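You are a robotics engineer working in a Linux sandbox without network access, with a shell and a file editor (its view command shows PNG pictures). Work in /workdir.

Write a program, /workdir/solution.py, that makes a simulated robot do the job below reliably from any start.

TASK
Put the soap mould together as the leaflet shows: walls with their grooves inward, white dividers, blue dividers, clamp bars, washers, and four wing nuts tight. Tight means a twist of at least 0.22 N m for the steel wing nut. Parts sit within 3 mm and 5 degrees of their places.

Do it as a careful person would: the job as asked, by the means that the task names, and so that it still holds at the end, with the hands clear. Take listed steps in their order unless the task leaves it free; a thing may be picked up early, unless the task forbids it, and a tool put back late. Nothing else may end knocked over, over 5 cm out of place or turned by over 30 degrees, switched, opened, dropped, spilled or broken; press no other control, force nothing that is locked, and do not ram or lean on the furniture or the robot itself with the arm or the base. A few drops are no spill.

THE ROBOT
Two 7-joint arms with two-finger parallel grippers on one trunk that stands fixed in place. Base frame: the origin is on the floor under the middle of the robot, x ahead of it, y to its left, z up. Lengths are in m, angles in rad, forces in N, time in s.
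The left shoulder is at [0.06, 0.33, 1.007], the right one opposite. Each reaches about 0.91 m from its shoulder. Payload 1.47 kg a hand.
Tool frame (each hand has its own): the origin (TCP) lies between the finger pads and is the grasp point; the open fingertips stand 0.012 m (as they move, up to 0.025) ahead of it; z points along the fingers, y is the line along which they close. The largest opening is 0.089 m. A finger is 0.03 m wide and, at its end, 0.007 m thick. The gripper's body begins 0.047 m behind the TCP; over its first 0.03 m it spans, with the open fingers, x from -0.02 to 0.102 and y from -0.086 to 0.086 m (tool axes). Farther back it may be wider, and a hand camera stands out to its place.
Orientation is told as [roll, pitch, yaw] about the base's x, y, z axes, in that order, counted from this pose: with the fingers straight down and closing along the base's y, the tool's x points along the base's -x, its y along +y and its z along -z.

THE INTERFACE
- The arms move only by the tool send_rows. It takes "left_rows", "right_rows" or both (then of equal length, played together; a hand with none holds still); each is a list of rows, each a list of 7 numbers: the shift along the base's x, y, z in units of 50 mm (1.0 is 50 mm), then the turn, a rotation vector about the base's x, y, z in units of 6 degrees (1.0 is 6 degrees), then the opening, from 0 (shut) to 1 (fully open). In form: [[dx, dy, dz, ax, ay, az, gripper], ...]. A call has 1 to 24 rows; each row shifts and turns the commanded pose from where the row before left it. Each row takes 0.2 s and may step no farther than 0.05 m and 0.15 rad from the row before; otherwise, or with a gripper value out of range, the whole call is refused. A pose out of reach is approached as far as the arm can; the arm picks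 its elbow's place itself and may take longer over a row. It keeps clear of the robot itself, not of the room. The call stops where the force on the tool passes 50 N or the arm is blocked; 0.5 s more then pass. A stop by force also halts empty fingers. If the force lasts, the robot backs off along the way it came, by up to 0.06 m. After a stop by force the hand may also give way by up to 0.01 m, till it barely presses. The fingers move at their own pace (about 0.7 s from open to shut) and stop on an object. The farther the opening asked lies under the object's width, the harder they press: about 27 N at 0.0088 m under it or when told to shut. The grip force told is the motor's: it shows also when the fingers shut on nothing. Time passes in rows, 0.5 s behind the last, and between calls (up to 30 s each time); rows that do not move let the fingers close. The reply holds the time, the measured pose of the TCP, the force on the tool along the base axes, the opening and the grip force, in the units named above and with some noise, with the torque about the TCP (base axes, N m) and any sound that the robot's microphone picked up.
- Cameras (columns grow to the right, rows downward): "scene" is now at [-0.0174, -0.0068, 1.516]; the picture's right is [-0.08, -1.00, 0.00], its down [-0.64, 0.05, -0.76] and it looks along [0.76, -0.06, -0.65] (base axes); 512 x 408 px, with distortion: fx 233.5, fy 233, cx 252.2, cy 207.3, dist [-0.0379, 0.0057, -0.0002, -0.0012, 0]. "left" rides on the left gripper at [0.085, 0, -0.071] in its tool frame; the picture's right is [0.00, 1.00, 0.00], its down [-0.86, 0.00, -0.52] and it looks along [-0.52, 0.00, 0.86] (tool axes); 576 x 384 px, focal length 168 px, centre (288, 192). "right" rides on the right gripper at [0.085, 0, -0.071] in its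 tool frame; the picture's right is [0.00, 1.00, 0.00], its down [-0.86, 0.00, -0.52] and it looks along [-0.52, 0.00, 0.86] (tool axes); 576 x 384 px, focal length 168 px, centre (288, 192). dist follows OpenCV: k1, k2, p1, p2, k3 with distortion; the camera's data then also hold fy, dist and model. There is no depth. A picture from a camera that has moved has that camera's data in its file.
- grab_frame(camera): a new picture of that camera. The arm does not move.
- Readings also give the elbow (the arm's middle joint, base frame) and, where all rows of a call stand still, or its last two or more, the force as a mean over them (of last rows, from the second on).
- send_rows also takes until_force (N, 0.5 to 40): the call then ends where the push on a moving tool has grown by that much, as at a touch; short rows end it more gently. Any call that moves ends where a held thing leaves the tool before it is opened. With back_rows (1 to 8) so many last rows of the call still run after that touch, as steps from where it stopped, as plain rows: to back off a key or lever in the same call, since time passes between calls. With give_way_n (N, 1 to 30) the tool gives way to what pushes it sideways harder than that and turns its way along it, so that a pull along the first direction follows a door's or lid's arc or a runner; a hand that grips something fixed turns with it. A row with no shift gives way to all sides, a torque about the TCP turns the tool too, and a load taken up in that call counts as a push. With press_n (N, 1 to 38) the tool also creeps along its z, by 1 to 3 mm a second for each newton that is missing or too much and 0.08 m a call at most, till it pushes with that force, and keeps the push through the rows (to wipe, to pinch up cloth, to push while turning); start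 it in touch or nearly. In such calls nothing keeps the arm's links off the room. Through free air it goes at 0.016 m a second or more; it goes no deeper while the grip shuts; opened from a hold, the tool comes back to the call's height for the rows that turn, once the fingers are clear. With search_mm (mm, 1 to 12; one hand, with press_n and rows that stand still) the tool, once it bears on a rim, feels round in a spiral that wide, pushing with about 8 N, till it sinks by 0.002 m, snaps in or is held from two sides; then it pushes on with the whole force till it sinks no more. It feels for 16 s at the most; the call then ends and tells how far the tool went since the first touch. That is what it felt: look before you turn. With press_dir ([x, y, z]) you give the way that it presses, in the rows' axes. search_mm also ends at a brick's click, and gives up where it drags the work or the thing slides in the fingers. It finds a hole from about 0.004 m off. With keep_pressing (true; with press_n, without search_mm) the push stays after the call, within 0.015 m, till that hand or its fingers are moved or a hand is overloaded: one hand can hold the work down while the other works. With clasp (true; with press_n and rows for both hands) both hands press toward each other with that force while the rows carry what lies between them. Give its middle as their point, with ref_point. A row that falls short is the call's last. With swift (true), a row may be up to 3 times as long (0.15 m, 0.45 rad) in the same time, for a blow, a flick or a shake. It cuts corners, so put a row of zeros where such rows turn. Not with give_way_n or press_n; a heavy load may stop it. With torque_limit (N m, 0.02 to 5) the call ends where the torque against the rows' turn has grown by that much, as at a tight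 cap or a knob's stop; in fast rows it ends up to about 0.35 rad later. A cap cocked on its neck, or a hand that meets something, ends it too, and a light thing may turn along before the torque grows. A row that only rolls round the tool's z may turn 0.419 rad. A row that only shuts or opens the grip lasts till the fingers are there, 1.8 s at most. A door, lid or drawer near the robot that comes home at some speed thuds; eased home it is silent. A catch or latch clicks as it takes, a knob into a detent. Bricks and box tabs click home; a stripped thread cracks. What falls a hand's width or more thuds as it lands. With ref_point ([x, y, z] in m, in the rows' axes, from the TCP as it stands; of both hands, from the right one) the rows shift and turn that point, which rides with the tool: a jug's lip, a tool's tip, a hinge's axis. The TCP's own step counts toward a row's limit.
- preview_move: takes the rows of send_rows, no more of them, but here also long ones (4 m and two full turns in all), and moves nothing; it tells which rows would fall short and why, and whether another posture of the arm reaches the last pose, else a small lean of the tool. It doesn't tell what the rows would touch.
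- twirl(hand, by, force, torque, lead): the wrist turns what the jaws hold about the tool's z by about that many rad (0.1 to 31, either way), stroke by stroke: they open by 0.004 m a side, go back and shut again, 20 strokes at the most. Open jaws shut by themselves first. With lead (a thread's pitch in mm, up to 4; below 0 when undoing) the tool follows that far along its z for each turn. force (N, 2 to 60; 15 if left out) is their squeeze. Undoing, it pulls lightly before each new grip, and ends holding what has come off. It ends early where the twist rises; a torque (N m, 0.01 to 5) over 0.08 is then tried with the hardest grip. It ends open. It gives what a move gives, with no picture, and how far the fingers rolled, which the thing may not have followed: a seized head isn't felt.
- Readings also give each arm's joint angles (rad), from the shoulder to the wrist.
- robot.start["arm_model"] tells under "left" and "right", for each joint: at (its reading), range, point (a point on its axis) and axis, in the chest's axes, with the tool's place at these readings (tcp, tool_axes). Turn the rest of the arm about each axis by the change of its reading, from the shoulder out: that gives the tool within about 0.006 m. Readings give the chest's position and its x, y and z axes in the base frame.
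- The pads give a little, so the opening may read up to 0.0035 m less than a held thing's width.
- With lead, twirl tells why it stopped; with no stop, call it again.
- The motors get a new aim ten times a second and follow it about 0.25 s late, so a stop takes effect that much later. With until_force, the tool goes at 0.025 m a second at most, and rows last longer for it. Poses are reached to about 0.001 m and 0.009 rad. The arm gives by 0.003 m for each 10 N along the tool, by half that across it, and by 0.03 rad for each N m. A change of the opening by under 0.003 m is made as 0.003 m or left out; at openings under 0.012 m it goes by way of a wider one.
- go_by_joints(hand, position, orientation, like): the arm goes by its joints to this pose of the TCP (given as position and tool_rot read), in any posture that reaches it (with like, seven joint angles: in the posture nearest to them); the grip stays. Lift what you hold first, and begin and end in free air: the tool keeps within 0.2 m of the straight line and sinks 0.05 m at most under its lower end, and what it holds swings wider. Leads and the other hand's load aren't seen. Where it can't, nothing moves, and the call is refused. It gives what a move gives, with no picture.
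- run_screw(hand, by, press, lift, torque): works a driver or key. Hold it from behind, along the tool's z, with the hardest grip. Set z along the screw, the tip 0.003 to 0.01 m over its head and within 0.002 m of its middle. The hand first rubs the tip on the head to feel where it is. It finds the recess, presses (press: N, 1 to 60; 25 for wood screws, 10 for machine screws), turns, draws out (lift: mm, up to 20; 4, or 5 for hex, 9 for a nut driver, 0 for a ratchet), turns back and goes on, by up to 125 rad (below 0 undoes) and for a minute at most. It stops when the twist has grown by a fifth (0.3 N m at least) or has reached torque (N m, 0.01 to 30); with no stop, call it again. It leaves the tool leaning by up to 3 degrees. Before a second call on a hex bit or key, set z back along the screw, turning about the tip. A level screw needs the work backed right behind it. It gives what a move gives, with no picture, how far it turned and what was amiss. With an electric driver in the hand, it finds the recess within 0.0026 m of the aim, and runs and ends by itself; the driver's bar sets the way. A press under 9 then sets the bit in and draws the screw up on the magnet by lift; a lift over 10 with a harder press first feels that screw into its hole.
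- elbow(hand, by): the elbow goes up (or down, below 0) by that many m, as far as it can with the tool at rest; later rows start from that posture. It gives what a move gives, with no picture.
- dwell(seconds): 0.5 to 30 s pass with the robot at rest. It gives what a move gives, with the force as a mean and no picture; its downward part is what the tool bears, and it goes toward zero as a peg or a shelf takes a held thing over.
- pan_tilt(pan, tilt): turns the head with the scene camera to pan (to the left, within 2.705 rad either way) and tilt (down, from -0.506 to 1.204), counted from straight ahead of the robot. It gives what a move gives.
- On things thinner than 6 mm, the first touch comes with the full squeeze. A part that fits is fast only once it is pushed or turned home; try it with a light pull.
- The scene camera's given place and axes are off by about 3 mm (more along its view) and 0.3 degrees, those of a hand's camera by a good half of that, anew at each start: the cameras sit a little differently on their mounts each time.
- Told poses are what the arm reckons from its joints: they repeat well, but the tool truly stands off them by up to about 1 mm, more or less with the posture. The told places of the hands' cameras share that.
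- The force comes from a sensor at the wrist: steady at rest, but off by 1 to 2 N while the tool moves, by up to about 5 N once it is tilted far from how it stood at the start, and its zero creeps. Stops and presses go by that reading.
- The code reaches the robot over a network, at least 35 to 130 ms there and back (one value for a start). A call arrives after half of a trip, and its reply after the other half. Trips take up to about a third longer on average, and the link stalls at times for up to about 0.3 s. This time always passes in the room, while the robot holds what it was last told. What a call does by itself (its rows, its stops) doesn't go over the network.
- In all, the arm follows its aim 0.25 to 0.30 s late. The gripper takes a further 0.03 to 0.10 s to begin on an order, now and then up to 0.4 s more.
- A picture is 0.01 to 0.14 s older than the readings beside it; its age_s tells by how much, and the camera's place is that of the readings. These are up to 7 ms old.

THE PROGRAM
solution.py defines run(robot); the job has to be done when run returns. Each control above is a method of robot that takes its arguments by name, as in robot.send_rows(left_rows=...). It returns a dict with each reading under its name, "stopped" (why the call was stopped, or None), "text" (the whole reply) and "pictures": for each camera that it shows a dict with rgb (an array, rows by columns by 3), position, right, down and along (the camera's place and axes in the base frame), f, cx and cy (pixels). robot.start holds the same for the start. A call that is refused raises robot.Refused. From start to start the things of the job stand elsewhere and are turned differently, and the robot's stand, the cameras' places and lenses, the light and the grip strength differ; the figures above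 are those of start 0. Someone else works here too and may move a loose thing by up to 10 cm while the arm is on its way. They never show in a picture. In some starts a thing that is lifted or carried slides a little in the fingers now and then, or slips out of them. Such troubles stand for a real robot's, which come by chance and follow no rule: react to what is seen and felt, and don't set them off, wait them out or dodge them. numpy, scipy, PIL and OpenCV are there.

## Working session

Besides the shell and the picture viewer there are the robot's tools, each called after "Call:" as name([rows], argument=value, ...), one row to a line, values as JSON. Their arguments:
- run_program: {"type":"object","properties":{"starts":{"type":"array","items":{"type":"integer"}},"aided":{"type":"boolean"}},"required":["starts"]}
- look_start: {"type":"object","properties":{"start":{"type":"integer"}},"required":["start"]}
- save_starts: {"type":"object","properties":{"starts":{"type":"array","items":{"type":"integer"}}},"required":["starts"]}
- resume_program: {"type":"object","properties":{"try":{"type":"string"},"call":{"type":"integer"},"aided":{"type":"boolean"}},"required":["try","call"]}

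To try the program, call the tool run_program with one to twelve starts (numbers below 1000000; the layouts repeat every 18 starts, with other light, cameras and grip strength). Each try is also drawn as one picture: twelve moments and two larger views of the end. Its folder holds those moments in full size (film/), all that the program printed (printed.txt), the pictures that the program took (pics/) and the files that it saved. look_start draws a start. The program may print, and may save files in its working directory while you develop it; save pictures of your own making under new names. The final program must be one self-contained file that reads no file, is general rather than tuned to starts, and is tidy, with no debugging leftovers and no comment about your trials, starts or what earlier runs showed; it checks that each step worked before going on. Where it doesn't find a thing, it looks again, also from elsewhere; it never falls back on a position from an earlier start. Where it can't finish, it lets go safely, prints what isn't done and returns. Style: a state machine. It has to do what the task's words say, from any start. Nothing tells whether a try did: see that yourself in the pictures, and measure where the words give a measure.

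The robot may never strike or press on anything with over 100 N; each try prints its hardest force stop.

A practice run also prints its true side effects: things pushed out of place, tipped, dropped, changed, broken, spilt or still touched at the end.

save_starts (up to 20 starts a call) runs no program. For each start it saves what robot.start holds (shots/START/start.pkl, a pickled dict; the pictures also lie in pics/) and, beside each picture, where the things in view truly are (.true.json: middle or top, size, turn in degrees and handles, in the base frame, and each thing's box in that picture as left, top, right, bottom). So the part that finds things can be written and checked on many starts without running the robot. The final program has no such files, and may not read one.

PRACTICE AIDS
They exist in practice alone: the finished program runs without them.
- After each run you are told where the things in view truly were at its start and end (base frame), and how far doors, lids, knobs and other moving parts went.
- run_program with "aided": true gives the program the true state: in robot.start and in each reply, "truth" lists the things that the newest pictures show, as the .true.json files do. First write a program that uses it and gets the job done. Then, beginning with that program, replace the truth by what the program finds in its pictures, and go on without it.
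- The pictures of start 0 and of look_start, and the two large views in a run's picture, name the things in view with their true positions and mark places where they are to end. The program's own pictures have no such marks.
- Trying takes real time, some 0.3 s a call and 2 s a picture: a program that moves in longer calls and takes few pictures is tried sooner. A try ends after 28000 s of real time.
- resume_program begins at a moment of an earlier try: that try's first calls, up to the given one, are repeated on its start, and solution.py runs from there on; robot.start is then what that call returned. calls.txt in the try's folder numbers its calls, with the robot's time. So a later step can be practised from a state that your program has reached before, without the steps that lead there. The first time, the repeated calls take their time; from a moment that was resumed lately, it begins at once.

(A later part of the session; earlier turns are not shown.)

```bash
cd /workdir && sed -n 1,380p src/70_job.py
```

```text
# --------------------------------------------------------------------------- the job

CAMERA = (0.085, 0.0, -0.071)
HAND_HEIGHT = FREE_AIR + 0.035
SURVEY = [(0.54, 0.44), (0.77, 0.41), (0.75, 0.23), (0.54, 0.24)]
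STANDS_ON = {LONG_WALL: [TABLE], BAR: [TABLE], SHORT_WALL: [TABLE], WHITE_DIVIDER: [BOARD_TOP], BLUE_DIVIDER: [BOARD_TOP],
             RACK: [TABLE], BOARD: [TABLE], WASHER: [BOARD_TOP, TABLE], NUT: [BOARD_TOP, TABLE]}
SAG = 0.02                      # room under a carried part, which may slide down in the fingers
FEEL_AROUND = np.array([(0, 0), (1.7, 0), (-1.7, 0), (0.8, 1.4), (-0.8, -1.4), (-0.8, 1.4), (0.8, -1.4), (3.2, 0), (-3.2, 0)]) * MM
SEATED = np.array([2.5 * MM, 2.5 * MM, 2 * MM, 0, 1 * DEG, 1.5 * DEG])
NEARBY = sorted(itertools.product(np.arange(-2, 3) * 7 * MM, repeat=2), key=np.linalg.norm)
CLEAR_OF_WINGS = 0.052
TIGHT = 0.38                    # N m, well over the 0.22 asked
PATIENCE = 16                   # setbacks in a row


def overhead(x, y, z=1.02, lean=22 * DEG):
    """The tool pose that has the camera at this point, looking down."""
    return tool((x, y, z), np.pi, lean) @ frame(np.negative(CAMERA))


def midway(first, second):
    """The pose on the table between two others."""
    return flat(*(first[:2, 3] + second[:2, 3]) / 2, TABLE, heading(first) + wrap(heading(second) - heading(first)) / 2)


class Hand(Arm):
    """An arm with its camera."""

    def __init__(self, link, side):
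        super().__init__(link, side)
        self.correction = self.white = None

    def look(self):
        picture = self.link.call("grab_frame", camera=self.side)["pictures"][self.side]
        note("pic", self.link.count, self.side, round(self.width, 4))  #DEV
        self.white = white_point(picture) if self.white is None else self.white
        return View(picture, self.width, self.side, np.eye(4) if self.correction is None else self.correction, self.white)

    def look_from(self, pose):
        self.travel(self.within_reach(pose), HAND_HEIGHT)
        return self.look()

    def holds(self, thickness):
        return max(thickness - 3.5 * MM, 2 * MM) < self.width < thickness + 2 * MM

    def rise(self, by=LIFT):
        if self.move(self.within_reach(raised(self.aim, by)), 0.012, spin=0.0):
            raise Trouble(f"the {self.side} hand did not come up")

    def point_down(self):
        """Swing a level hand back to pointing down, away from what was before it."""
        axis = self.aim[:3, 2]
        if axis[2] > -0.5:
            swing = np.cross(UP, axis) * np.arccos(-axis[2]) / np.hypot(*axis[:2])
            self.move(frame(self.aim[:3, 3] - 0.11 * axis, turn(swing) @ self.aim[:3, :3]), spin=0.0)

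    def retreat(self):
        """Open the fingers, draw them back along their length and come up into free air."""
        if self.opening == 0:
            self.grip(self.width + FINGER_ROOM)
        self.move(self.within_reach(self.aim @ frame((0, 0, -0.06))), 0.012, spin=0.0)
        self.point_down()
        if self.aim[2, 3] < HAND_HEIGHT:
            self.rise(HAND_HEIGHT - self.aim[2, 3])

    def stand_by(self):
        if self.aim[1, 3] * self.outward < 0.43 or self.aim[2, 3] < 0.94:
            self.travel(tool((0.45, 0.46 * self.outward, 0.97), np.pi), HAND_HEIGHT)


class Job:
    """The state machine: each state does one step, checks it and returns the next state."""

    def __init__(self, robot):
        self.link = Link(robot)
        self.left, self.right = self.hands = Hand(self.link, "left"), Hand(self.link, "right")
        self.places = leaflet()
        self.base = self.home = self.way = None
        self.loose, self.views = [], []
        self.hand = self.part = self.place = self.plan = self.target = None
        self.held = None            # the pose of the part in the tool's frame, while one is held
        self.refuge = None          # where that part is put down after a setback
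        self.setbacks = self.tries = 0
        self.fumbled = False        # whether the last grasp at a fallen part failed

    def run(self):
        state = self.begin
        state = restore(self) or state  #DEV
        while state and self.setbacks <= PATIENCE:
            checkpoint(self, state)  #DEV
            try:
                state = state()
            except Trouble as trouble:
                note("TROUBLE", trouble)  #DEV
                print(f"Setback: {trouble}.")
                self.setbacks += 1
                state = self.recover
        self.finish()

    # ----- what is known

    def on_base(self, base):
        return [(BASE, base)] + [(place.shape, base @ place.seat) for place in self.places if place.seat is not None]

    def solids(self, without=None):
        return [(part.shape, part.pose) for part in self.loose if part is not without] + self.on_base(self.base)

    def open_places(self):
        return [place for place in self.places if place.seat is None]

    def mould(self):
        """The base and the large parts on it as one shape."""
        rims, colours = [], []
        for shape, pose in self.on_base(np.eye(4)):
            if not shape.small:
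                rims += list(np.c_[apply(pose, shape.points) / MM, shape.outward @ pose[:2, :3].T, shape.tones + len(colours)])
                colours += shape.colours
        return Shape("mould", BASE.size / MM, rims, colours, (BASE.boxes / MM).tolist())

    def seek_mould(self, views, guesses=(), others=()):
        """The mould's best fit, from guesses or around where it was. Use one hand's views: the arms' reckonings differ."""
        fits = []
        for pose in [*guesses, *([] if self.base is None else [self.base @ flat(x, y, 0) for x, y in NEARBY])]:
            fits.append(Fit(views, self.mould(), pose, [*self.on_base(pose), *others]))
            if min(fits[-1].shares) > GOOD_FIT:
                break
        note("   seeds", len(fits)) if len(fits) > 1 else None  #DEV
        return max(fits, key=lambda fit: fit.merit, default=None)

    def sight_mould(self, views, others=()):
        fit = self.seek_mould(views, others=[(part.shape, part.pose) for part in self.loose] + list(others))
        note("mould", show(fit.pose), "moved", brief(inverse(self.base) @ fit.pose), about(fit))  #DEV
        if min(fit.shares) < 0.2:
            raise Trouble("the mould is not where it was")
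        self.base = fit.pose
        return fit.pose

    def views_of(self, hand):
        return [view for view in self.views if view.side == hand.side]

    def sight_part(self, hand, pose):
        """See the chosen part where it stands, and note its pose."""
        view, fits = hand.look(), []
        for aside in (0, 3, -3, 6, -6):
            fits.append(Fit([view], self.part.shape, pose @ flat(0, aside * MM, 0), self.solids(without=self.part)))
            if fits[-1].merit > 0.8:
                break
        fit = max(fits, key=lambda fit: fit.merit)
        note("  seen", brief(inverse(pose) @ fit.pose), about(fit))  #DEV
        if fit.good:
            self.part.pose = frame(fit.pose[:3, 3], pose[:3, :3]) if self.part.shape.small else fit.pose
        elif self.held is None:     # in the other hand, its place is known well enough without
            raise Trouble(f"the {self.part.shape.name} is not where it was")

    def is_seated(self, views, place, seat):
        """Whether a part sits in this place, at about this seat. If so, its true seat is noted."""
        expected = self.base @ seat
        others = [(shape, pose) for shape, pose in self.solids() if np.linalg.norm(pose[:3, 3] - expected[:3, 3]) > 5 * MM]
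        fit = Fit(views, place.shape, expected, others, SEATED * (1 if not place.shape.small else (0.4, 0.4, 1, 0, 0, 0)))
        error = inverse(expected) @ fit.pose
        note("  seated", place.name, brief(error), about(fit)) if place is self.place else None  #DEV
        if fit.good and np.linalg.norm(error[:2, 3]) < 2.8 * MM and abs(error[2, 3]) < (3.5 if place.shape.small else 2) * MM:
            place.seat = seat @ flat(error[0, 3], error[1, 3], 0, heading(error))
            return True
        return False

    # ----- both hands

    def other(self, hand):
        return self.right if hand is self.left else self.left

    def use(self, hand):
        """Clear the other hand out of this one's way."""
        self.other(hand).stand_by()
        hand.untwist()
        self.hand = hand
        return hand

    def both(self, left, right):
        stopped = follow({self.left: self.left.arch(left, HAND_HEIGHT), self.right: self.right.arch(right, HAND_HEIGHT)})
        if stopped:
            raise Trouble(f"the arms stopped on their way: {stopped}")

    # ----- states: getting ready

    def begin(self):
        self.both(tool((0.42, 0.30, 1.03), 0), tool((0.42, -0.30, 1.03), 0))
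        return self.survey

    def survey(self):
        """Take pictures all over the table, after a setback from other places, and find the mould."""
        aside = 0.02 * (0, 0, 1, -1)[self.setbacks % 4]
        self.views = []
        for hand in self.hands:
            hand.opening = FULL_OPENING
            hand.stand_by()
            hand.untwist()
        for x, y in SURVEY:
            self.both(overhead(x - abs(aside), y + aside), overhead(x - abs(aside), aside - y))
            self.views += [hand.look() for hand in self.hands]
        for hand in self.hands:
            self.use(hand)
            self.views += [hand.look_from(overhead(x + aside, 0.05 * hand.outward + aside)) for x in (0.71, 0.54)]
        guesses = [pose @ flat(0, 0, 0, np.pi * (np.sin(heading(pose)) > 0))
                   for pose in candidates(self.views, BASE, TABLE, *TABLE_AREA, 6)]
        fit = self.seek_mould(self.views_of(self.hands[self.setbacks % 2]), guesses)
        note("survey", fit and show(fit.pose) + about(fit))  #DEV
        if not fit or fit.merit < 0.2:
            raise Trouble("the base is not to be seen")
        self.base = fit.pose
        return self.adjust_cameras

    def adjust_cameras(self):
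        """Find how each camera truly sits on its hand, by looking at the base with the hand turned every way."""
        for hand in self.hands:
            if hand.correction is None:
                spot = np.array([min(self.base[0, 3] - 0.09, 0.65), self.base[1, 3] + 0.03 * hand.outward, HAND_HEIGHT])
                bearing = np.arctan2(spot[1] - SHOULDER[hand.side][1], spot[0] - SHOULDER[hand.side][0])
                self.use(hand)
                views = [hand.look_from(tool(spot, bearing + angle * DEG)) for angle in (135, 45, 225, 315)]
                correction, agreement = calibrate(views + self.views_of(hand), self.base)
                note("calibrated", hand.side, brief(correction), round(agreement, 2))  #DEV
                if agreement < 0.45:
                    raise Trouble(f"the {hand.side} camera's pictures of the base do not agree")
                hand.correction = correction
        return self.take_stock

    def take_stock(self):
        """Find the parts that are not yet on the base."""
        known, self.loose = self.loose, []
        sightings = {hand.side: self.sight_mould(self.views_of(hand)) for hand in self.hands}
        self.base = midway(*sightings.values())
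        for view in self.views:
            view.pose = frame(self.base[:3, 3] - sightings[view.side][:3, 3]) @ view.pose
        if self.target is not None and self.place.seat is None:
            self.is_seated(self.views, self.place, self.target)
        self.target, missing = None, []
        for shape, heights in STANDS_ON.items():
            count = HOLDERS.get(shape, sum(place.shape is shape for place in self.open_places()))
            if count:
                guesses = [pose for z in heights for pose in candidates(self.views, shape, z, *TABLE_AREA, 3 * count + 4)]
                guesses = [pose for pose in guesses if not shape.small or (pose[2, 3] > TABLE) == self.over_board(pose)]
                fits = find(self.views, shape, guesses + [part.pose for part in known if part.shape is shape], count, self.solids())
                if self.setbacks > 1 and self.part and shape in MARKS:      # a part that gives trouble twice may be leaning
                    for fit in [fit for fit in fits if np.linalg.norm(fit.pose[:3, 3] - self.part.pose[:3, 3]) < 0.012][-1:]:
                        fits.remove(fit)
                self.loose += [Part(shape, fit.pose) for fit in fits]
                if shape in MARKS and len(fits) < count and (shape not in DIVIDERS or shape is self.open_places()[0].shape):
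                    missing.append(shape)
                note("found", shape.name, len(fits), "of", count, [show(fit.pose) + about(fit) for fit in fits])  #DEV
        if self.way is None or self.home[0, 3] < self.base[0, 3] + 0.05:
            self.home, self.way = self.base, [flat(*WORK, TABLE, -np.pi / 2)]
        if missing:
            if not self.part or self.part.shape not in missing:
                self.part = Part(missing[0], self.part.pose if self.part else self.base)
            return self.seek_fallen
        return self.clear_way if any(not place.done for place in self.places) else self.push_back

    def over_board(self, pose):
        return any(np.all(np.abs(apply(inverse(part.pose), pose[:3, 3])[:2]) < BOARD.size[:2] / 2) for part in self.loose if part.shape is BOARD)

    def fixed_outlines(self):
        return [corners(part.shape, part.pose, 0.01 * (part.shape in DIVIDERS)) for part in self.loose if part.shape in (*HOLDERS, *DIVIDERS)]

    def clear_way(self):
        """Plan the base's way to the front and set aside what lies on it."""
        if -5 * MM < self.base[0, 3] - WORK[0] < 0.012 and abs(self.base[1, 3] - WORK[1]) < 0.035:
            return self.choose
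        movable = [part for part in self.loose if part.shape in (LONG_WALL, SHORT_WALL, BAR)]
        goals = [flat(WORK[0], y, TABLE, -np.pi / 2) for y in np.arange(-0.025, 0.0201, 0.005)]
        self.way, blocking, room = plan_way(self.base, goals, self.fixed_outlines(), [corners(part.shape, part.pose) for part in movable])
        note("way", [show(pose) for pose in self.way], blocking, round(room, 4))  #DEV
        if not blocking.any():
            return self.draw_near
        self.part, self.place = movable[np.argmax(blocking)], None
        hands = sorted(self.hands, key=lambda hand: hand.outward * (1 if self.part.shape is BAR else -1))
        self.plan = self.plan_parking(self.part, hands, grips(self.part.shape))
        return self.pick

    def plan_parking(self, part, hands, ways):
        """A plan to set a part down on the bare table, off the base's way."""
        keep_off = [corners(BASE, pose, 0.02) for pose in glide([self.base, self.way[-1]] + self.way[::-1], 0.04)]
        keep_off += [corners(shape, pose, 0.01) for shape, pose in self.solids(without=part)] + self.fixed_outlines()
        spots = parking_poses(self.views, part.shape, keep_off)
        for hand in hands:
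            def drawback(spot):
                room, pose = spot
                reach = np.linalg.norm(pose[:2, 3] - SHOULDER[hand.side][:2])
                return 0.3 * reach + 3 * max(0.0, reach - 0.64) - 3 * min(room, 0.085 if part.shape in DIVIDERS else 0.04)
            for _, pose in sorted(spots, key=drawback)[:12]:
                plan = plan_move([hand], ways, part, [pose, pose @ flat(0, 0, 0, np.pi)], self.solids(without=part))
                if plan:
                    return plan
        raise Trouble(f"there is no room to set the {part.shape.name} aside")

    def draw_near(self):
        """Draw the base to the front, where both arms reach all its studs."""
        self.slide(self.way[1:])
        return self.clear_way

    def slide(self, stations):
        """Take the mould with both hands, by its clamp bars or else its near studs, and slide it through the stations."""
        def together(poses, step, **stops):
            return follow({hand: hand.path(pose, step, spin=0.0) for hand, pose in zip(self.hands, poses)}, **stops)

        def jaws(opening):
            self.left.opening = self.right.opening = opening
            follow({hand: [hand.aim] for hand in self.hands})

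        def sight():
            self.sight_mould([self.use(self.left).look_from(overhead(self.base[0, 3] - 0.03, self.base[1, 3] + 0.05, 1.0))])

        bars = [place.seat[0, 3] for place in self.places if place.shape is BAR and place.seat is not None]
        if len(bars) == 2:
            thickness, holds = HOLDS[BAR][0], [flat(x, 0, WALL_TOP, -np.pi / 2) @ grip_pose(BAR, 0, 0, 16 * DEG) for x in bars]
        else:
            height = 0.076 if self.places[0].seat is None else BAR_TOP + FINGERTIP + 5 * MM
            thickness, holds = 8 * MM, [tool((x * MM, -0.08, height), -np.pi / 2, 10 * DEG) for x in (-118, 118)]
        self.right.untwist()
        sight()
        self.left.travel(overhead(0.62, 0.25), HAND_HEIGHT)
        self.left.opening = self.right.opening = thickness + FINGER_ROOM
        self.both(*(hand.within_reach(raised(self.base @ hold, 0.05)) for hand, hold in zip(self.hands, holds)))
        sightings = [self.sight_mould([hand.look()]) for hand in self.hands]
        self.base = midway(*sightings)
        holds = [inverse(self.base) @ sighting @ hold for sighting, hold in zip(sightings, holds)]
        if together([self.base @ hold for hold in holds], 0.01, until_force=5):
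            raise Trouble("a hand met something on its way to the mould")
        jaws(0.0)
        if not all(hand.holds(thickness) for hand in self.hands):
            raise Trouble("the hands did not get hold of the mould")
        way = glide([self.base] + stations, 5 * MM)
        stopped = follow({hand: [pose @ hold for pose in way] for hand, hold in zip(self.hands, holds)}, until_force=25)
        note("slid", stopped, self.left.force, self.right.force)  #DEV
        self.base = midway(*(hand.pose @ inverse(hold) for hand, hold in zip(self.hands, holds)))
        jaws(thickness + FINGER_ROOM)
        together([hand.within_reach(raised(hand.aim, 0.06)) for hand in self.hands], 0.015)
        sight()
        if stopped:
            raise Trouble(f"the mould stuck on its way: {stopped}")

    # ----- states: one part

    def choose(self):
        """Take up the leaflet's next open place, and the part and the grasp that suit it best."""
        open_places = self.open_places()
        slack = [place for place in self.places if place.seat is not None and not place.done
                 and not (open_places and place.tightenings)]
        if slack:
            self.place = slack[0]
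            return self.return_to_nut
        if not open_places:
            return self.push_back
        self.place = open_places[0]
        alike = [place for place in open_places if place.shape is self.place.shape]
        parts = [part for part in self.loose if part.shape is self.place.shape]
        if not parts:
            raise Trouble(f"no {self.place.shape.name} is to be seen")
        plans = [[self.plan_for(part, place, self.hands, grips(part.shape)) for part in parts] for place in alike[:len(parts)]]
        _, matches = linear_sum_assignment([[plan.cost if plan else 1e4 for plan in row] for row in plans])
        self.part, self.plan = parts[matches[0]], plans[0][matches[0]]
        if not self.plan:       # no one grasp does it: put the part where the hand on its place's side takes it easily
            hands = sorted(self.hands, key=lambda hand: hand.outward * self.place.poses[0][0, 3])
            self.plan, self.place = self.plan_parking(self.part, hands, grips(self.part.shape)), None
            self.setbacks += 1
        return self.pick

    def plan_for(self, part, place, hands, ways):
        lift = place.entry - place.poses[0][2, 3] + (0.012 if part.shape.small else SAG)
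        targets = [self.base @ pose for pose in place.poses]
        return plan_move(hands, ways, part, targets, self.solids(without=part), lift)

    def take(self, plan):
        """Shut a hand on the chosen part, after a look at it from above and one from close by."""
        part, hand, grip, depth = self.part, plan.hand, plan.grip, HOLDS[self.part.shape][1]
        note("pick", part.shape.name, show(part.pose), hand.side, "grip", brief(grip), "to", show(plan.target), round(plan.cost, 1), plan.opening)  #DEV
        hand.opening = plan.width + 3 * FINGER_ROOM
```

```bash
cd /workdir && sed -n 381,730p src/70_job.py
```

```text
        above = hand.within_reach(raised(part.pose @ grip, depth + 0.05))
        hand.travel(above, max(HAND_HEIGHT, above[2, 3]))
        self.sight_part(hand, part.pose)
        hand.opening = plan.opening
        hand.trim(raised(part.pose @ grip, depth + 8 * MM), 0.008)
        self.sight_part(hand, part.pose)
        if hand.trim(part.pose @ grip, 0.005, until_force=5):
            raise Trouble(f"the fingers met something at the {part.shape.name}")
        self.shut(plan)
        centred = hand.pose @ inverse(grip)
        along = apply(inverse(centred), part.pose[:3, 3])[0]
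        part.pose = flat(*centred[:2, 3], part.pose[2, 3], heading(centred)) @ flat(along, 0, 0)
        self.held = inverse(hand.pose) @ part.pose

    def shut(self, plan):
        plan.hand.grip(0.0)
        note("  gripped", round(plan.hand.width, 4), brief(inverse(self.part.pose @ plan.grip) @ plan.hand.pose), plan.hand.force)  #DEV
        if not plan.hand.holds(plan.width):
            raise Trouble(f"the fingers did not get the {self.part.shape.name}")
        self.hand, self.plan, self.held = plan.hand, plan, inverse(plan.hand.pose) @ self.part.pose

    def lift(self, by):
        hand, self.refuge = self.hand, self.part.pose
        low = raised(hand.aim, 0.02)
        if follow({hand: hand.path(low, 0.005, spin=0.0) + hand.path(hand.within_reach(raised(hand.aim, by)), 0.015, spin=0.0, start=low)}):
            raise Trouble(f"the {self.part.shape.name} did not come up")

    def pick(self):
        self.use(self.plan.hand)
        self.take(self.plan)
        self.loose.remove(self.part)
        self.lift(LIFT)
        return self.insert if self.place else self.set_aside

    def carry(self, pose):
        """Bring the held part to a pose in free air."""
        goal = pose @ inverse(self.held)
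        self.hand.travel(goal, FREE_AIR + goal[2, 3] - pose[2, 3], 0.03)
        self.feel_held()

    def feel_held(self):
        if not self.hand.holds(self.plan.width):
            raise Trouble(f"the {self.part.shape.name} slipped out of the fingers")

    def let_go(self):
        self.hand.grip(self.plan.opening)
        self.part.pose, self.held = self.hand.pose @ self.held, None
        self.hand.rise()
        self.hand.opening = 0.06

    def set_down(self, pose):
        hand = self.hand
        self.carry(raised(pose, 0.045))
        stopped = hand.trim(raised(pose, -4 * MM) @ inverse(self.held), 0.004, until_force=9)
        note("  set down", stopped, brief(inverse(pose) @ hand.pose @ self.held), hand.force)  #DEV
        self.let_go()

    def set_aside(self):
        self.set_down(self.plan.target)
        self.sight_part(self.hand, self.plan.target)
        self.loose.append(self.part)
        self.part = None
        return self.survey if self.setbacks else self.clear_way

    def true_place(self, nominal):
        """A place's pose, moved to suit the grooves as the walls really stand."""
        wall = {SHORT_WALL: LONG_WALL, WHITE_DIVIDER: SHORT_WALL, BLUE_DIVIDER: LONG_WALL}.get(self.place.shape)
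        if not wall:
            return nominal
        ends = []
        for end in apply(nominal, [(side * self.place.shape.size[0] / 2, 0, 0) for side in (-1, 1)]):
            mate = min((place for place in self.places if place.shape is wall), key=lambda place: np.linalg.norm(place.seat[:3, 3] - end))
            ends.append(apply(mate.seat @ inverse(mate.poses[0]), end))
        span = ends[1] - ends[0]
        return flat(*(ends[0] + span / 2), np.arctan2(span[1], span[0]))

    def insert(self):
        """Line the held part up over its place."""
        hand, part, place = self.hand, self.part, self.place
        if part.shape is NUT:
            nominal = min(place.poses, key=lambda pose: abs(hand.wrist_angle(self.base @ pose @ inverse(self.held)) - 305 * DEG))
        else:
            nominal = min(place.poses, key=lambda pose: abs(wrap(heading(self.base @ pose) - heading(self.plan.target))))
        self.carry(raised(self.base @ nominal, place.entry - nominal[2, 3] + (0.012 if part.shape.small else SAG)))
        self.sight_mould([hand.look()], [(part.shape, hand.pose @ self.held)])
        self.target, self.tries = self.true_place(nominal), 0
        return self.start_thread if part.shape is NUT else self.lower

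    def touch_down(self, height, step, force):
        """Lower the held part toward a height over its place; after a miss, a little to one side. Returns the height reached."""
        hand, place = self.hand, self.base @ self.target
        if self.tries == len(FEEL_AROUND):
            raise Trouble(f"the {self.place.name} does not go in")
        goal = place @ flat(*FEEL_AROUND[self.tries], height) @ inverse(self.held)
        if self.tries:
            hand.shift(5 * MM * UP)
        hand.move(frame((*goal[:2, 3], hand.aim[2, 3]), goal[:3, :3]))
        note("  hover", brief(inverse(place) @ hand.pose @ self.held), hand.force)  #DEV
        stopped = hand.trim(goal, step, until_force=force)
        note("  down", stopped, brief(inverse(place) @ hand.pose @ self.held), hand.force)  #DEV
        self.tries += 1
        self.feel_held()
        return (hand.pose @ self.held)[2, 3] - place[2, 3]

    def lower(self):
        """Lower the part in. It is home if it stops well under the rims that it could have landed on."""
        if self.touch_down(-2.5 * MM, 0.003, 7) > min(0.023, 0.62 * (self.place.entry - self.target[2, 3])):
            return self.lower
        self.hand.look()  #DEV
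        self.let_go()
        return self.check

    def check(self):
        """See from two sides that the part sits in its place."""
        x, y, _ = apply(self.base, 0.6 * self.target[:3, 3])
        views = [self.hand.look_from(overhead(x + 0.02 + aside, y + aside, 0.99, 15 * DEG)) for aside in (-0.035, 0.035)]
        self.sight_mould(views, [(self.place.shape, self.base @ self.target)])
        if not self.is_seated(views, self.place, self.target):
            raise Trouble(f"the {self.place.name} does not sit right")
        for place in self.places:       # the parts shift in their play as others go in
            if place.seat is not None and not place.shape.small and place is not self.place:
                self.is_seated(views, place, place.seat)
        self.target, self.setbacks = None, 0
        return self.choose

    # ----- states: a wing nut

    def start_thread(self):
        """Set the nut on its stud, turn it under a light push, and try it with a light pull."""
        hand, place = self.hand, self.place
        height = self.touch_down(4 * MM, 0.0015, 3)
        if 9.7 * MM < height < 11.8 * MM and self.tries < 4:     # it stands on the stud's end
            return self.start_thread
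        hand.spin(90 * DEG - hand.wrist_angle(hand.aim), 0.3, press_n=4)
        before = hand.position[2]
        note("  turned", brief(inverse(self.base @ self.target) @ hand.pose @ self.held), hand.force)  #DEV
        hand.shift(8 * MM * UP, 0.001, until_force=7)
        note("  pulled", brief(inverse(self.base @ self.target) @ hand.pose @ self.held), hand.force)  #DEV
        hand.aim = hand.pose
        if hand.position[2] - before > 2.5 * MM:
            return self.start_thread
        hand.grip(CLEAR_OF_WINGS)
        self.held, place.seat, place.hand = None, self.target, hand
        hand.aim = hand.pose
        hand.trim(tool(apply(self.base @ self.target, (FINGERTIP + 3.5 * MM) * UP), tool_yaw(hand.aim)), 0.003)
        return self.turn_nut

    def return_to_nut(self):
        place, hand = self.place, self.use(self.place.hand)
        hand.opening = CLEAR_OF_WINGS
        self.sight_mould([hand.look_from(raised(self.base @ place.hold, 0.035))])
        if hand.trim(self.base @ place.hold, 0.005, until_force=5):
            raise Trouble(f"the fingers met something at the {place.name}")
        self.target = place.seat
        return self.tighten if place.tightenings else self.turn_nut

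    def grip_nut(self):
        """Shut the jaws on the nut's hub, after turning back half a turn if the wrist nears its end."""
        hand, place = self.hand, self.place
        if hand.wrist_angle(hand.aim) < 125 * DEG:
            if hand.opening < CLEAR_OF_WINGS:
                hand.grip(CLEAR_OF_WINGS)
            hand.spin(np.pi, 0.4)
        if hand.opening:
            hand.grip(0.0)
        if not hand.holds(HOLDS[NUT][0]):
            raise Trouble(f"the fingers did not get the {place.name}")

    def twist_nut(self, angle, swing, **stops):
        hand, place = self.hand, self.place
        before = hand.wrist_angle(hand.pose)
        stopped = hand.spin(-angle, swing, **stops)
        place.turned += before - hand.wrist_angle(hand.pose)
        place.hold = inverse(self.base) @ hand.aim
        return stopped

    def turn_nut(self):
        """Run the nut down by one stroke."""
        if self.place.turned > 12 * 2 * np.pi:
            raise Trouble(f"the {self.place.name} does not tighten")
        self.grip_nut()
        seated = self.twist_nut(self.hand.wrist_angle(self.hand.aim) - 90 * DEG, 0.14, torque_limit=0.16)
        return self.tighten if seated else self.turn_nut

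    def tighten(self):
        """Turn the nut on in small steps until the twist that it takes is well over the one asked."""
        hand, place = self.hand, self.place
        self.grip_nut()
        while hand.wrist_angle(hand.aim) > 60 * DEG:
            self.twist_nut(3 * DEG, 0.02)
            note("   twist", place.name, hand.reading("ft_torque")[2], round(place.turned / DEG), round(hand.width, 4))  #DEV
            if hand.twist_holds(TIGHT):
                if place.turned < 4 * 2 * np.pi:
                    raise Trouble(f"the {place.name} jams before it is down")
                place.tightenings += 1
                hand.grip(CLEAR_OF_WINGS)
                hand.rise(0.04)
                self.target, self.setbacks = None, 0
                return self.choose
        return self.turn_nut

    # ----- states: a part that has fallen

    def surroundings(self):
        return self.solids() + [(LINER, self.base)]

    def seek_fallen(self):
        """Find the part, however it lies, in the survey's pictures and then from close by."""
        part, solids, colour = self.part, self.surroundings(), self.part.shape.colours[0]
        clues = [Clues(view, colour, solids) for view in self.views]
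        last = flat(*part.pose[:2, 3], TABLE + 0.04, heading(part.pose))
        _, centre = locate(clues, part.shape, solids, unexplained(clues, last) + [last], 3)
        hand = self.use(self.left if centre[1, 3] > 0 else self.right)
        hand.opening = FULL_OPENING
        views = [hand.look_from(overhead(centre[0, 3] + x, centre[1, 3] + y, 1.0))
                 for x, y in ((-0.09, -0.06), (0.01, -0.1), (0.07, 0), (0.01, 0.1), (-0.09, 0.06))]
        score, centre = locate([Clues(view, colour, solids) for view in views], part.shape, solids, [centre], 6)
        note("fallen", part.shape.name, round(score, 2), show(centre), centre[:3, 2])  #DEV
        fallen_note(self, views, centre)  #DEV
        if score < 0.4:
            raise Trouble(f"one {part.shape.name} is not to be seen")
        part.pose, self.place = resting(part.shape, centre), None
        self.plan = plan_rescue(hand, part, solids, ROOMY)
        self.setbacks += 1
        return self.lift_fallen if self.plan and not self.fumbled else self.drag

    def drag(self):
        """Draw the part into the open, under the tips of the shut fingers."""
        hand, way, self.fumbled = self.hand, plan_drag(self.hand, self.part, self.surroundings()), False
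        if not way:
            self.plan = self.plan or plan_rescue(hand, self.part, self.surroundings(), CRAMPED)
            if not self.plan:
                raise Trouble(f"the {self.part.shape.name} lies where it can't be taken")
            return self.lift_fallen
        pose, shift = way
        note("drag", show(pose), shift * 1000)  #DEV
        hand.opening = 0.0
        hand.travel(hand.within_reach(raised(pose, HAND_HEIGHT - pose[2, 3])), HAND_HEIGHT)
        if not hand.trim(raised(pose, 0.03), 0.005, until_force=3):
            hand.trim(raised(pose, -8 * MM), 0.002, until_force=3)
        note("  touched", brief(inverse(pose) @ hand.pose))  #DEV
        if hand.position[2] > pose[2, 3] + 0.015:
            raise Trouble(f"the fingers met something over the {self.part.shape.name}")
        hand.shift(shift * (1, 1, 0), 0.004, press_n=4, press_dir=[0, 0, -1], until_force=15)
        hand.aim, self.part.pose = hand.pose, frame(shift) @ self.part.pose
        hand.rise()
        return self.recover

    def lift_fallen(self):
        """Take the part as it lies. The fingers feel for what it lies on, and back off by as much as they grow in shutting."""
        part, plan, hand = self.part, self.plan, self.hand
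        pose, hand.opening, self.fumbled = part.pose @ plan.grip, plan.opening, True
        note("rescue", show(part.pose), part.pose[:3, 2], "grip", brief(plan.grip), round(plan.cost), plan.width, round(plan.opening, 4))  #DEV
        before = pose @ frame((0, 0, -RUN_IN))
        hand.travel(hand.within_reach(raised(before, max(0.025, HAND_HEIGHT + 0.01 - before[2, 3]))), HAND_HEIGHT + 0.01)
        growth = fingertip(plan.width) - fingertip(plan.opening)
        if not hand.trim(before, 0.005, until_force=4):
            hand.trim(pose @ frame((0, 0, growth + 2.5 * MM)), 0.002, until_force=4)
        note("  reached", brief(inverse(pose) @ hand.pose))  #DEV
        if np.linalg.norm(hand.position - pose[:3, 3]) > 0.01:
            raise Trouble(f"the fingers met something at the fallen {part.shape.name}")
        hand.trim(hand.aim @ frame((0, 0, -growth - 0.3 * MM)), 0.002)
        self.shut(plan)
        self.lift(max(0.03, FREE_AIR - apply(part.pose, box_corners(*part.shape.boxes[0]))[:, 2].min()))
        self.feel_held()
        self.fumbled = False
        if plan.width != part.shape.size[1]:
            return self.hand_over
        onward, self.refuge = self.plan_onward(Part(part.shape, None), hand, [(0, inverse(self.held))])
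        plan.target, plan.opening = onward.target, onward.opening
        return self.insert if self.place else self.set_aside

    def plan_onward(self, part, hand, ways):
        """A plan for a rescued part, and a spot to park it. A divider does not stand by itself and goes straight to its place."""
        parking, place = self.plan_parking(part, [hand], ways), self.open_places()[0]
        plan = self.plan_for(part, place, [hand], ways) if part.shape in DIVIDERS else None
        self.place = place if plan else None
        return plan or parking, parking.target

    def hand_over(self):
        """Turn the part upright in the air, and let the other hand take it by its top edge."""
        part, giver, taker, grip = self.part, self.hand, self.other(self.hand), inverse(self.held)
        spot = np.array([0.56, -0.06 * giver.outward, 0.95])
        x, y, _ = spot - SHOULDER[giver.side]
        upright = flat(0, 0, 0, np.arctan2(y, x) - np.arctan2(grip[1, 2], grip[0, 2]))
        giver.travel(frame(spot, (upright @ rolled(-np.sign(grip[1, 2]) * np.pi / 2) @ grip)[:3, :3]), spot[2], 0.03)
        if giver.move(frame(spot, (upright @ grip)[:3, :3]), swing=0.1, spin=0.0):
            raise Trouble(f"the {part.shape.name} was not turned upright")
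        self.feel_held()
        pose = giver.pose @ self.held
        part.pose = flat(*pose[:3, 3], heading(pose))
        ways = [(cost, way) for cost, way in grips(part.shape) if way[2, 2] < -0.999 and abs(way[0, 3] - grip[0, 3]) > HANDS_APART]
        taker.untwist()
        plan, spot = self.plan_onward(part, taker, ways)
        self.take(plan)
        self.refuge = spot
        note("  forces", giver.force, taker.force)  #DEV
        giver.retreat()
        giver.stand_by()
        return self.insert if self.place else self.set_aside

    # ----- states: the end, and setbacks

    def push_back(self):
        """Slide the finished mould back to where its base stood."""
        if np.linalg.norm(self.base[:2, 3] - self.home[:2, 3]) < 0.025:
            return None
        stations, _, room = plan_way(self.home, [self.base], self.fixed_outlines(), [])
        note("way back", [show(pose) for pose in stations], round(room, 4))  #DEV
        self.slide(stations[-2::-1])
        return self.push_back

    def recover(self):
        """Lift the hands clear, put down what is still held and look at everything afresh."""
        if self.held is not None and not self.hand.holds(self.plan.width):
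            self.part.pose, self.held = self.hand.pose @ self.held, None
        for hand in self.hands:
            if self.held is None or hand is not self.hand:
                hand.retreat()
        if self.held is not None:
            self.target = None
            self.other(self.hand).stand_by()
            self.hand.point_down()
            self.set_down(self.refuge)
        return self.survey

    def finish(self):
        """Let go of anything held, take the hands away and tell what is not done."""
        if self.held is not None:
            with contextlib.suppress(Trouble):
                self.hand.point_down()
                self.hand.shift((TABLE - (self.hand.pose @ self.held)[2, 3]) * UP, 0.005, until_force=4)
        for hand in self.hands:
            with contextlib.suppress(Trouble):
                if hand.opening == 0 or hand.aim[2, 3] < HAND_HEIGHT:
                    hand.retreat()
                hand.stand_by()
        undone = [place.name for place in self.places if not place.done]
        print("Not done: " + ", ".join(undone) + "." if undone else "The mould is together and its four wing nuts are tight.")


def run(robot):
    Job(robot).run()
```

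```bash
cd /workdir && ls /tmp/*.py /tmp/*.sh 2>/dev/null; cat /tmp/surv.py; cat /tmp/reg.py; cat /tmp/d1.py; cat dev/hooks.py; cat build.py; cat mkdrop
```

```text
/tmp/a.py
/tmp/cases.py
/tmp/col.py
/tmp/col2.py
/tmp/d1.py
/tmp/downs.py
/tmp/e.py
/tmp/extra.py
/tmp/h.py
/tmp/inhand.py
/tmp/l1.py
/tmp/l2.py
/tmp/lat.py
/tmp/lat2.py
/tmp/lf.py
/tmp/light.py
/tmp/pl.py
/tmp/pl2.py
/tmp/reg.py
/tmp/rk.py
/tmp/rs.sh
/tmp/surv.py
/tmp/tr.py
/tmp/v.py
/tmp/v1.py
/tmp/v2.py
/tmp/v3.py
exec(open('dev/tools.py').read())
def note(*a): pass
import multiprocessing as mp
def one(run):
    S=pickle.load(open(run+'/states.pkl','rb'))
    st=next((s for k in sorted(S) for s in [pickle.loads(S[k])] if s['loose']),None)
    if not st: return run+' none'
    J=object.__new__(Job); J.places=leaflet(); J.loose=[]; J.base=st['rest']['base']; J.target=J.part=J.way=None; J.setbacks=0
    J.views=[run_view(run,n) for n,_,_ in run_pics(run)[:12]]
    class H: pass
    J.hands=[H(),H()]; J.hands[0].side='left'; J.hands[1].side='right'
    rec={}
    f0=globals()['find']
    def spy(views,shape,guesses,count,solids):
        r=f0(views,shape,guesses,count+1,solids); rec[shape.name]=([round(float(f.merit),2) for f in r],count); len(r)>count and rec.update({brief(min((inverse(q.pose)@r[-1].pose for q in r[:-1]),key=lambda p:np.linalg.norm(p[:3,3])))[1:].replace(" r",""):([0],1)}); return r[:count]
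    globals()['find']=spy
    J.take_stock()
    globals()['find']=f0
    return run[5:]+' '+' '.join(f"{(k[:6] if k[0].isalpha() else k)}:{min(v[:c]) if len(v)>=c else str(v)+'!!'}"+(f"(+{v[c]})" if len(v)>c else '') for k,(v,c) in rec.items())
runs=sorted(glob.glob('runs/01[89]_*')+glob.glob('runs/02[06]_*')) if len(sys.argv)<2 else [glob.glob('runs/'+a+'*')[0] for a in sys.argv[1:]]
cv2.setNumThreads(1)
with mp.Pool(2) as p:
    for r in p.imap(one,runs): print(r,flush=True)
exec(open('/tmp/h.py').read())
R=collections.defaultdict(list)
for run,c,state,pics in CASES:
    J=job_at(run,c); S=run_state(run,c)
    if state=='pick':
        part=J.loose[S['rest']['part'][1]]; pose=part.pose
        if part.shape.small: continue
        for i,p in enumerate(pics):
            v=mk(p); fits=[Fit([v],part.shape,pose@flat(0,y*MM,0),J.solids(without=part)) for y in (0,3,-3,6,-6)]
            f=max(fits,key=lambda f:f.merit)
            R[part.shape.name].append((round(f.merit,2),round(fits[0].merit,2),run[5:],p[0],i,brief(inverse(fits[0].pose)@f.pose))); pose=f.pose
    elif state=='insert' and pics:
        v=mk(pics[0]); shape=[s for s in STANDS_ON if s.name==S['rest']['part'][1]['shape'][1]][0]
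        cam=frame(CAMERA,np.array([[0,1,0],[-0.857,0,-0.515],[-0.515,0,0.857]]).T)
        f=Fit([v],J.mould(),J.base,J.solids()+[(shape,v.told@inverse(cam)@J.held)])
        R['mould'].append((round(f.merit,2),np.round(f.shares,2).tolist(),run[5:],pics[0][0],shape.name))
for k,v in R.items():
    v.sort(); print(k,len(v),np.percentile([x[0] for x in v],[5,25,50]))
    for x in v[:9]: print('   ',x)
    if k!='mould': print('  gains',[x for x in v if x[0]-x[1]>0.15])
src=open('/tmp/l2.py').read(); exec(src[:src.index("if __name__")])
class L: readings=None
def hand(side):
    h=object.__new__(Hand); h.side=side; h.outward=1 if side=='left' else -1; return h
for a in sys.argv[1:]:
    run,*calls=a.split(':'); run=glob.glob('runs/'+run+'*')[0]
    for call,F in pickle.load(open(run+'/fallen.pkl','rb')).items():
        if calls and str(call) not in calls: continue
        shape=SS[F['shape']]; solids=[(SS[n],p) for n,p in F['solids']]; part=Part(shape,resting(shape,F['centre'])); h=hand(F['side'])
        t=time.time(); P=[plan_rescue(h,part,solids,m) for m in (ROOMY,CRAMPED)]; t1=time.time()-t; D=plan_drag(h,part,solids)
        print(run[5:],call,shape.name,show(F['centre']),[p and (round(p.grip[0,3]*1000),p.width,round(p.opening,3)) for p in P],D and (show(D[0]),(D[1]*1000).round().tolist()),round(t1,1),round(time.time()-t-t1,1))


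import pickle, base64, time as _time
_LOG = open("log.txt", "w"); _STATE = {}; _TRUTH = {}
_now = [0.0, 0]
def note(*a):
    print(f"[{_now[1]} {_now[0]:.0f}s]", *[np.round(x * 1.0, 2).tolist() if isinstance(x, np.ndarray) else x for x in a], file=_LOG, flush=True)
def show(p): return f"({p[0,3]*1000:.1f},{p[1,3]*1000:.1f},{p[2,3]*1000:.1f} {heading(p)/DEG:.2f})"
def brief(p):
    r = Rotation.from_matrix(p[:3, :3]).as_rotvec() / DEG
    return f"<{p[0,3]*1000:.1f},{p[1,3]*1000:.1f},{p[2,3]*1000:.1f} r {r[0]:.1f},{r[1]:.1f},{r[2]:.2f}>"
def about(f): return f" m={f.merit:.2f} n={f.count}"
_TR = open("trace.txt", "w")
def trace(link, control, arguments, reply):
    _now[:] = reply.get("time", _now[0]), link.count
    print(link.count, control, {k: (len(v) if "rows" in k and isinstance(v, list) else v) for k, v in arguments.items()}, "=>", reply["text"].replace("\n", " | "), file=_TR, flush=True)
    if reply.get("truth") and control == "grab_frame":
        _TRUTH[link.count] = reply["truth"], {k: v for k, v in link.readings.items() if k not in ("pictures", "truth", "text")}
        pickle.dump(_TRUTH, open("truth.pkl", "wb"))
    if reply.get("stopped") and "until_force" not in arguments: note("  stop:", reply["stopped"])
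    for line in reply["text"].split("\n"):
        if "sound" in line.lower() or "heard" in line.lower(): note("  ", line)
_SHAPES = {s.name: s for s in (BASE, LONG_WALL, SHORT_WALL, WHITE_DIVIDER, BLUE_DIVIDER, BAR, WASHER, NUT, BOARD, RACK_SLOT, LINER, RACK)}
def _pack(job, x):
    if isinstance(x, Shape): return ("@shape", x.name)
    if isinstance(x, Hand): return ("@hand", x.side)
    if isinstance(x, Place): return ("@place", job.places.index(x))
    if isinstance(x, Part): return ("@loose", job.loose.index(x)) if x in job.loose else ("@part", _pack(job, vars(x)))
    if isinstance(x, Plan): return ("@plan", _pack(job, vars(x)))
    if isinstance(x, dict): return {k: _pack(job, v) for k, v in x.items()}
    if isinstance(x, list): return [_pack(job, v) for v in x]
    if isinstance(x, tuple): return ("@tuple", [_pack(job, v) for v in x])
    return x
def _unpack(job, x):
    if isinstance(x, tuple) and x and isinstance(x[0], str) and x[0][:1] == "@":
        if x[0] == "@shape": return _SHAPES[x[1]]
        if x[0] == "@tuple": return tuple(_unpack(job, x[1]))
        if x[0] == "@hand": return getattr(job, x[1])
        if x[0] == "@place": return job.places[x[1]]
        if x[0] == "@loose": return job.loose[x[1]]
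        o = object.__new__(Part if x[0] == "@part" else Plan); vars(o).update(_unpack(job, x[1])); return o
    if isinstance(x, dict): return {k: _unpack(job, v) for k, v in x.items()}
    if isinstance(x, list): return [_unpack(job, v) for v in x]
    return x
def checkpoint(job, state):
    note("STATE", state.__name__)
    if state.__name__ == "turn_nut" and job.place.turned > 0: return
    s = dict(state=state.__name__, loose=[_pack(job, vars(p)) for p in job.loose],
             places=[_pack(job, {k: v for k, v in vars(p).items() if k not in ("shape", "poses", "entry", "name")}) for p in job.places],
             hands=[{k: v for k, v in vars(h).items() if k != "link"} for h in job.hands],
             rest=_pack(job, {k: v for k, v in vars(job).items() if k not in ("link", "left", "right", "hands", "places", "loose", "views")}))
    _STATE[job.link.count] = pickle.dumps(s)
    pickle.dump(_STATE, open("states.pkl", "wb"))
def restore(job):
    if not RESUME: return None
    s = pickle.loads(base64.b64decode(RESUME))
    job.loose = [Part(**_unpack(job, p)) for p in s["loose"]]
    for p, v in zip(job.places, s["places"]): vars(p).update(_unpack(job, v))
    for h, v in zip(job.hands, s["hands"]): vars(h).update(v)
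    vars(job).update(_unpack(job, s["rest"]))
    for h in job.hands:
        if LATE: h.aim, h.opening = h.pose, h.width
    return getattr(job, RESUME_STATE or s["state"])

_FALLEN = {}
def fallen_note(job, views, centre):
    shape = job.part.shape
    T = _TRUTH.get(job.link.count, ([],))[0]
    size = shape.size[0]
    near = min((t for t in T if abs(t["size"][0] - size) < 0.002 and abs(t["size"][1] - shape.size[1]) < 0.002), key=lambda t: np.linalg.norm(np.subtract(t["centre"], centre[:3, 3])), default=None)
    if near: note("   truth err", (centre[:3, 3] - near["centre"]) * 1000, "yaw", near["yaw"], "tilt", near["tilt"], "mine", round(np.arccos(centre[2, 2]) / DEG))
    _FALLEN[job.link.count] = dict(shape=shape.name, centre=centre, truth=near, solids=[(s.name, p) for s, p in job.surroundings()], side=job.hand.side)
    pickle.dump(_FALLEN, open("fallen.pkl", "wb"))
"""build.py final | build.py dev [extra.py] [run_folder call [state]]"""
import sys,glob,pickle,base64,re
src=''.join(open(f).read() for f in sorted(glob.glob('/workdir/src/*.py')))
a=sys.argv[1:]
if a[0]=='final':
    src=''.join(l for l in src.splitlines(True) if '#DEV' not in l)
else:
    a=a[1:]; extra=''
    if a and a[0].endswith('.py'): extra=open(a.pop(0)).read()
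    res,call,state,late=None,0,None,False
    if a:
        call=int(a[1]); S=pickle.load(open(a[0]+'/states.pkl','rb')); key=max(k for k in S if k<=call); late=key!=call; res=base64.b64encode(S[key]).decode(); state=a[2] if len(a)>2 else None
    src+=open('/workdir/dev/hooks.py').read()+f'\nRESUME={res!r}\nCALL0={call}\nRESUME_STATE={state!r}\nLATE={late}\n'+extra
open('/workdir/solution.py','w').write(src); compile(src,'solution.py','exec'); print(len(src.splitlines()),'lines')
#!/bin/bash
# mkdrop SEED SHARE FIRST [run call state]
(echo "SEED,SHARE,FIRST=$1,$2,$3"; cat dev/drop.py) > /tmp/extra.py; shift 3; python build.py dev /tmp/extra.py "$@"
```

```bash
cd /workdir && export OMP_NUM_THREADS=1 && time python /tmp/surv.py 030_start67 030_start68 030_start69 030_start70 030_start71 030_start72 019_start48 019_start50 020_start54 020_start57 020_start60 020_start63 2>&1 | cut -c1-260
```

```text
030_start67 long w:0.85 clamp :0.87 short :0.9 white :0.89 blue d:0.97 rack:0.36 board:[0.85]!! washer:0.89 wing n:[]!!
030_start68 long w:0.82 clamp :0.95 short :0.83 white :0.88 blue d:0.89 rack:[]!! board:0.79 washer:0.85 wing n:0.86
030_start69 long w:0.8 clamp :0.85 short :0.94 white :0.81 blue d:0.8 rack:[]!! board:0.68 washer:0.92 wing n:0.84
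030_start70 long w:0.86 clamp :0.82 short :0.94 white :0.73 blue d:0.92 rack:[]!! board:0.69 washer:0.86 wing n:0.9
030_start71 long w:0.84 clamp :0.9 short :0.84 white :0.79 blue d:0.75 rack:[]!! board:0.73 washer:0.74 wing n:0.77
030_start72 long w:0.9 clamp :0.88 short :0.89 white :0.85 blue d:0.89 rack:0.47 board:[0.73]!! washer:[]!! wing n:0.81
019_start48 long w:0.88 clamp :0.95 short :0.86 white :0.85 blue d:0.86 rack:[]!! board:0.8 washer:0.87 wing n:0.9
019_start50 long w:0.93 clamp :0.91 short :0.91 white :0.85 blue d:0.84 rack:[]!! board:0.77 washer:0.94 wing n:0.85
020_start54 long w:0.85 clamp :0.92 short :0.83 white :0.86 blue d:0.9 rack:0.45 board:[0.79]!! washer:[]!! wing n:0.92
020_start57 long w:0.94 clamp :0.96 short :0.92 white :0.84 blue d:0.94 rack:0.44(+0.4) 591.2,-57.2,0.0 0.0,0.0,13.82>:0 board:[0.87]!! washer:0.95 wing n:[]!!
020_start60 long w:0.85 clamp :0.89 short :0.84 white :0.85 blue d:0.86 rack:[]!! board:0.82 washer:0.87 wing n:0.94
020_start63 long w:0.87 clamp :0.9 short :0.87 white :0.87 blue d:0.92 rack:0.43 board:[0.76]!! washer:[]!! wing n:0.9
real	3m45.376s
user	7m3.444s
sys	0m4.994s
```

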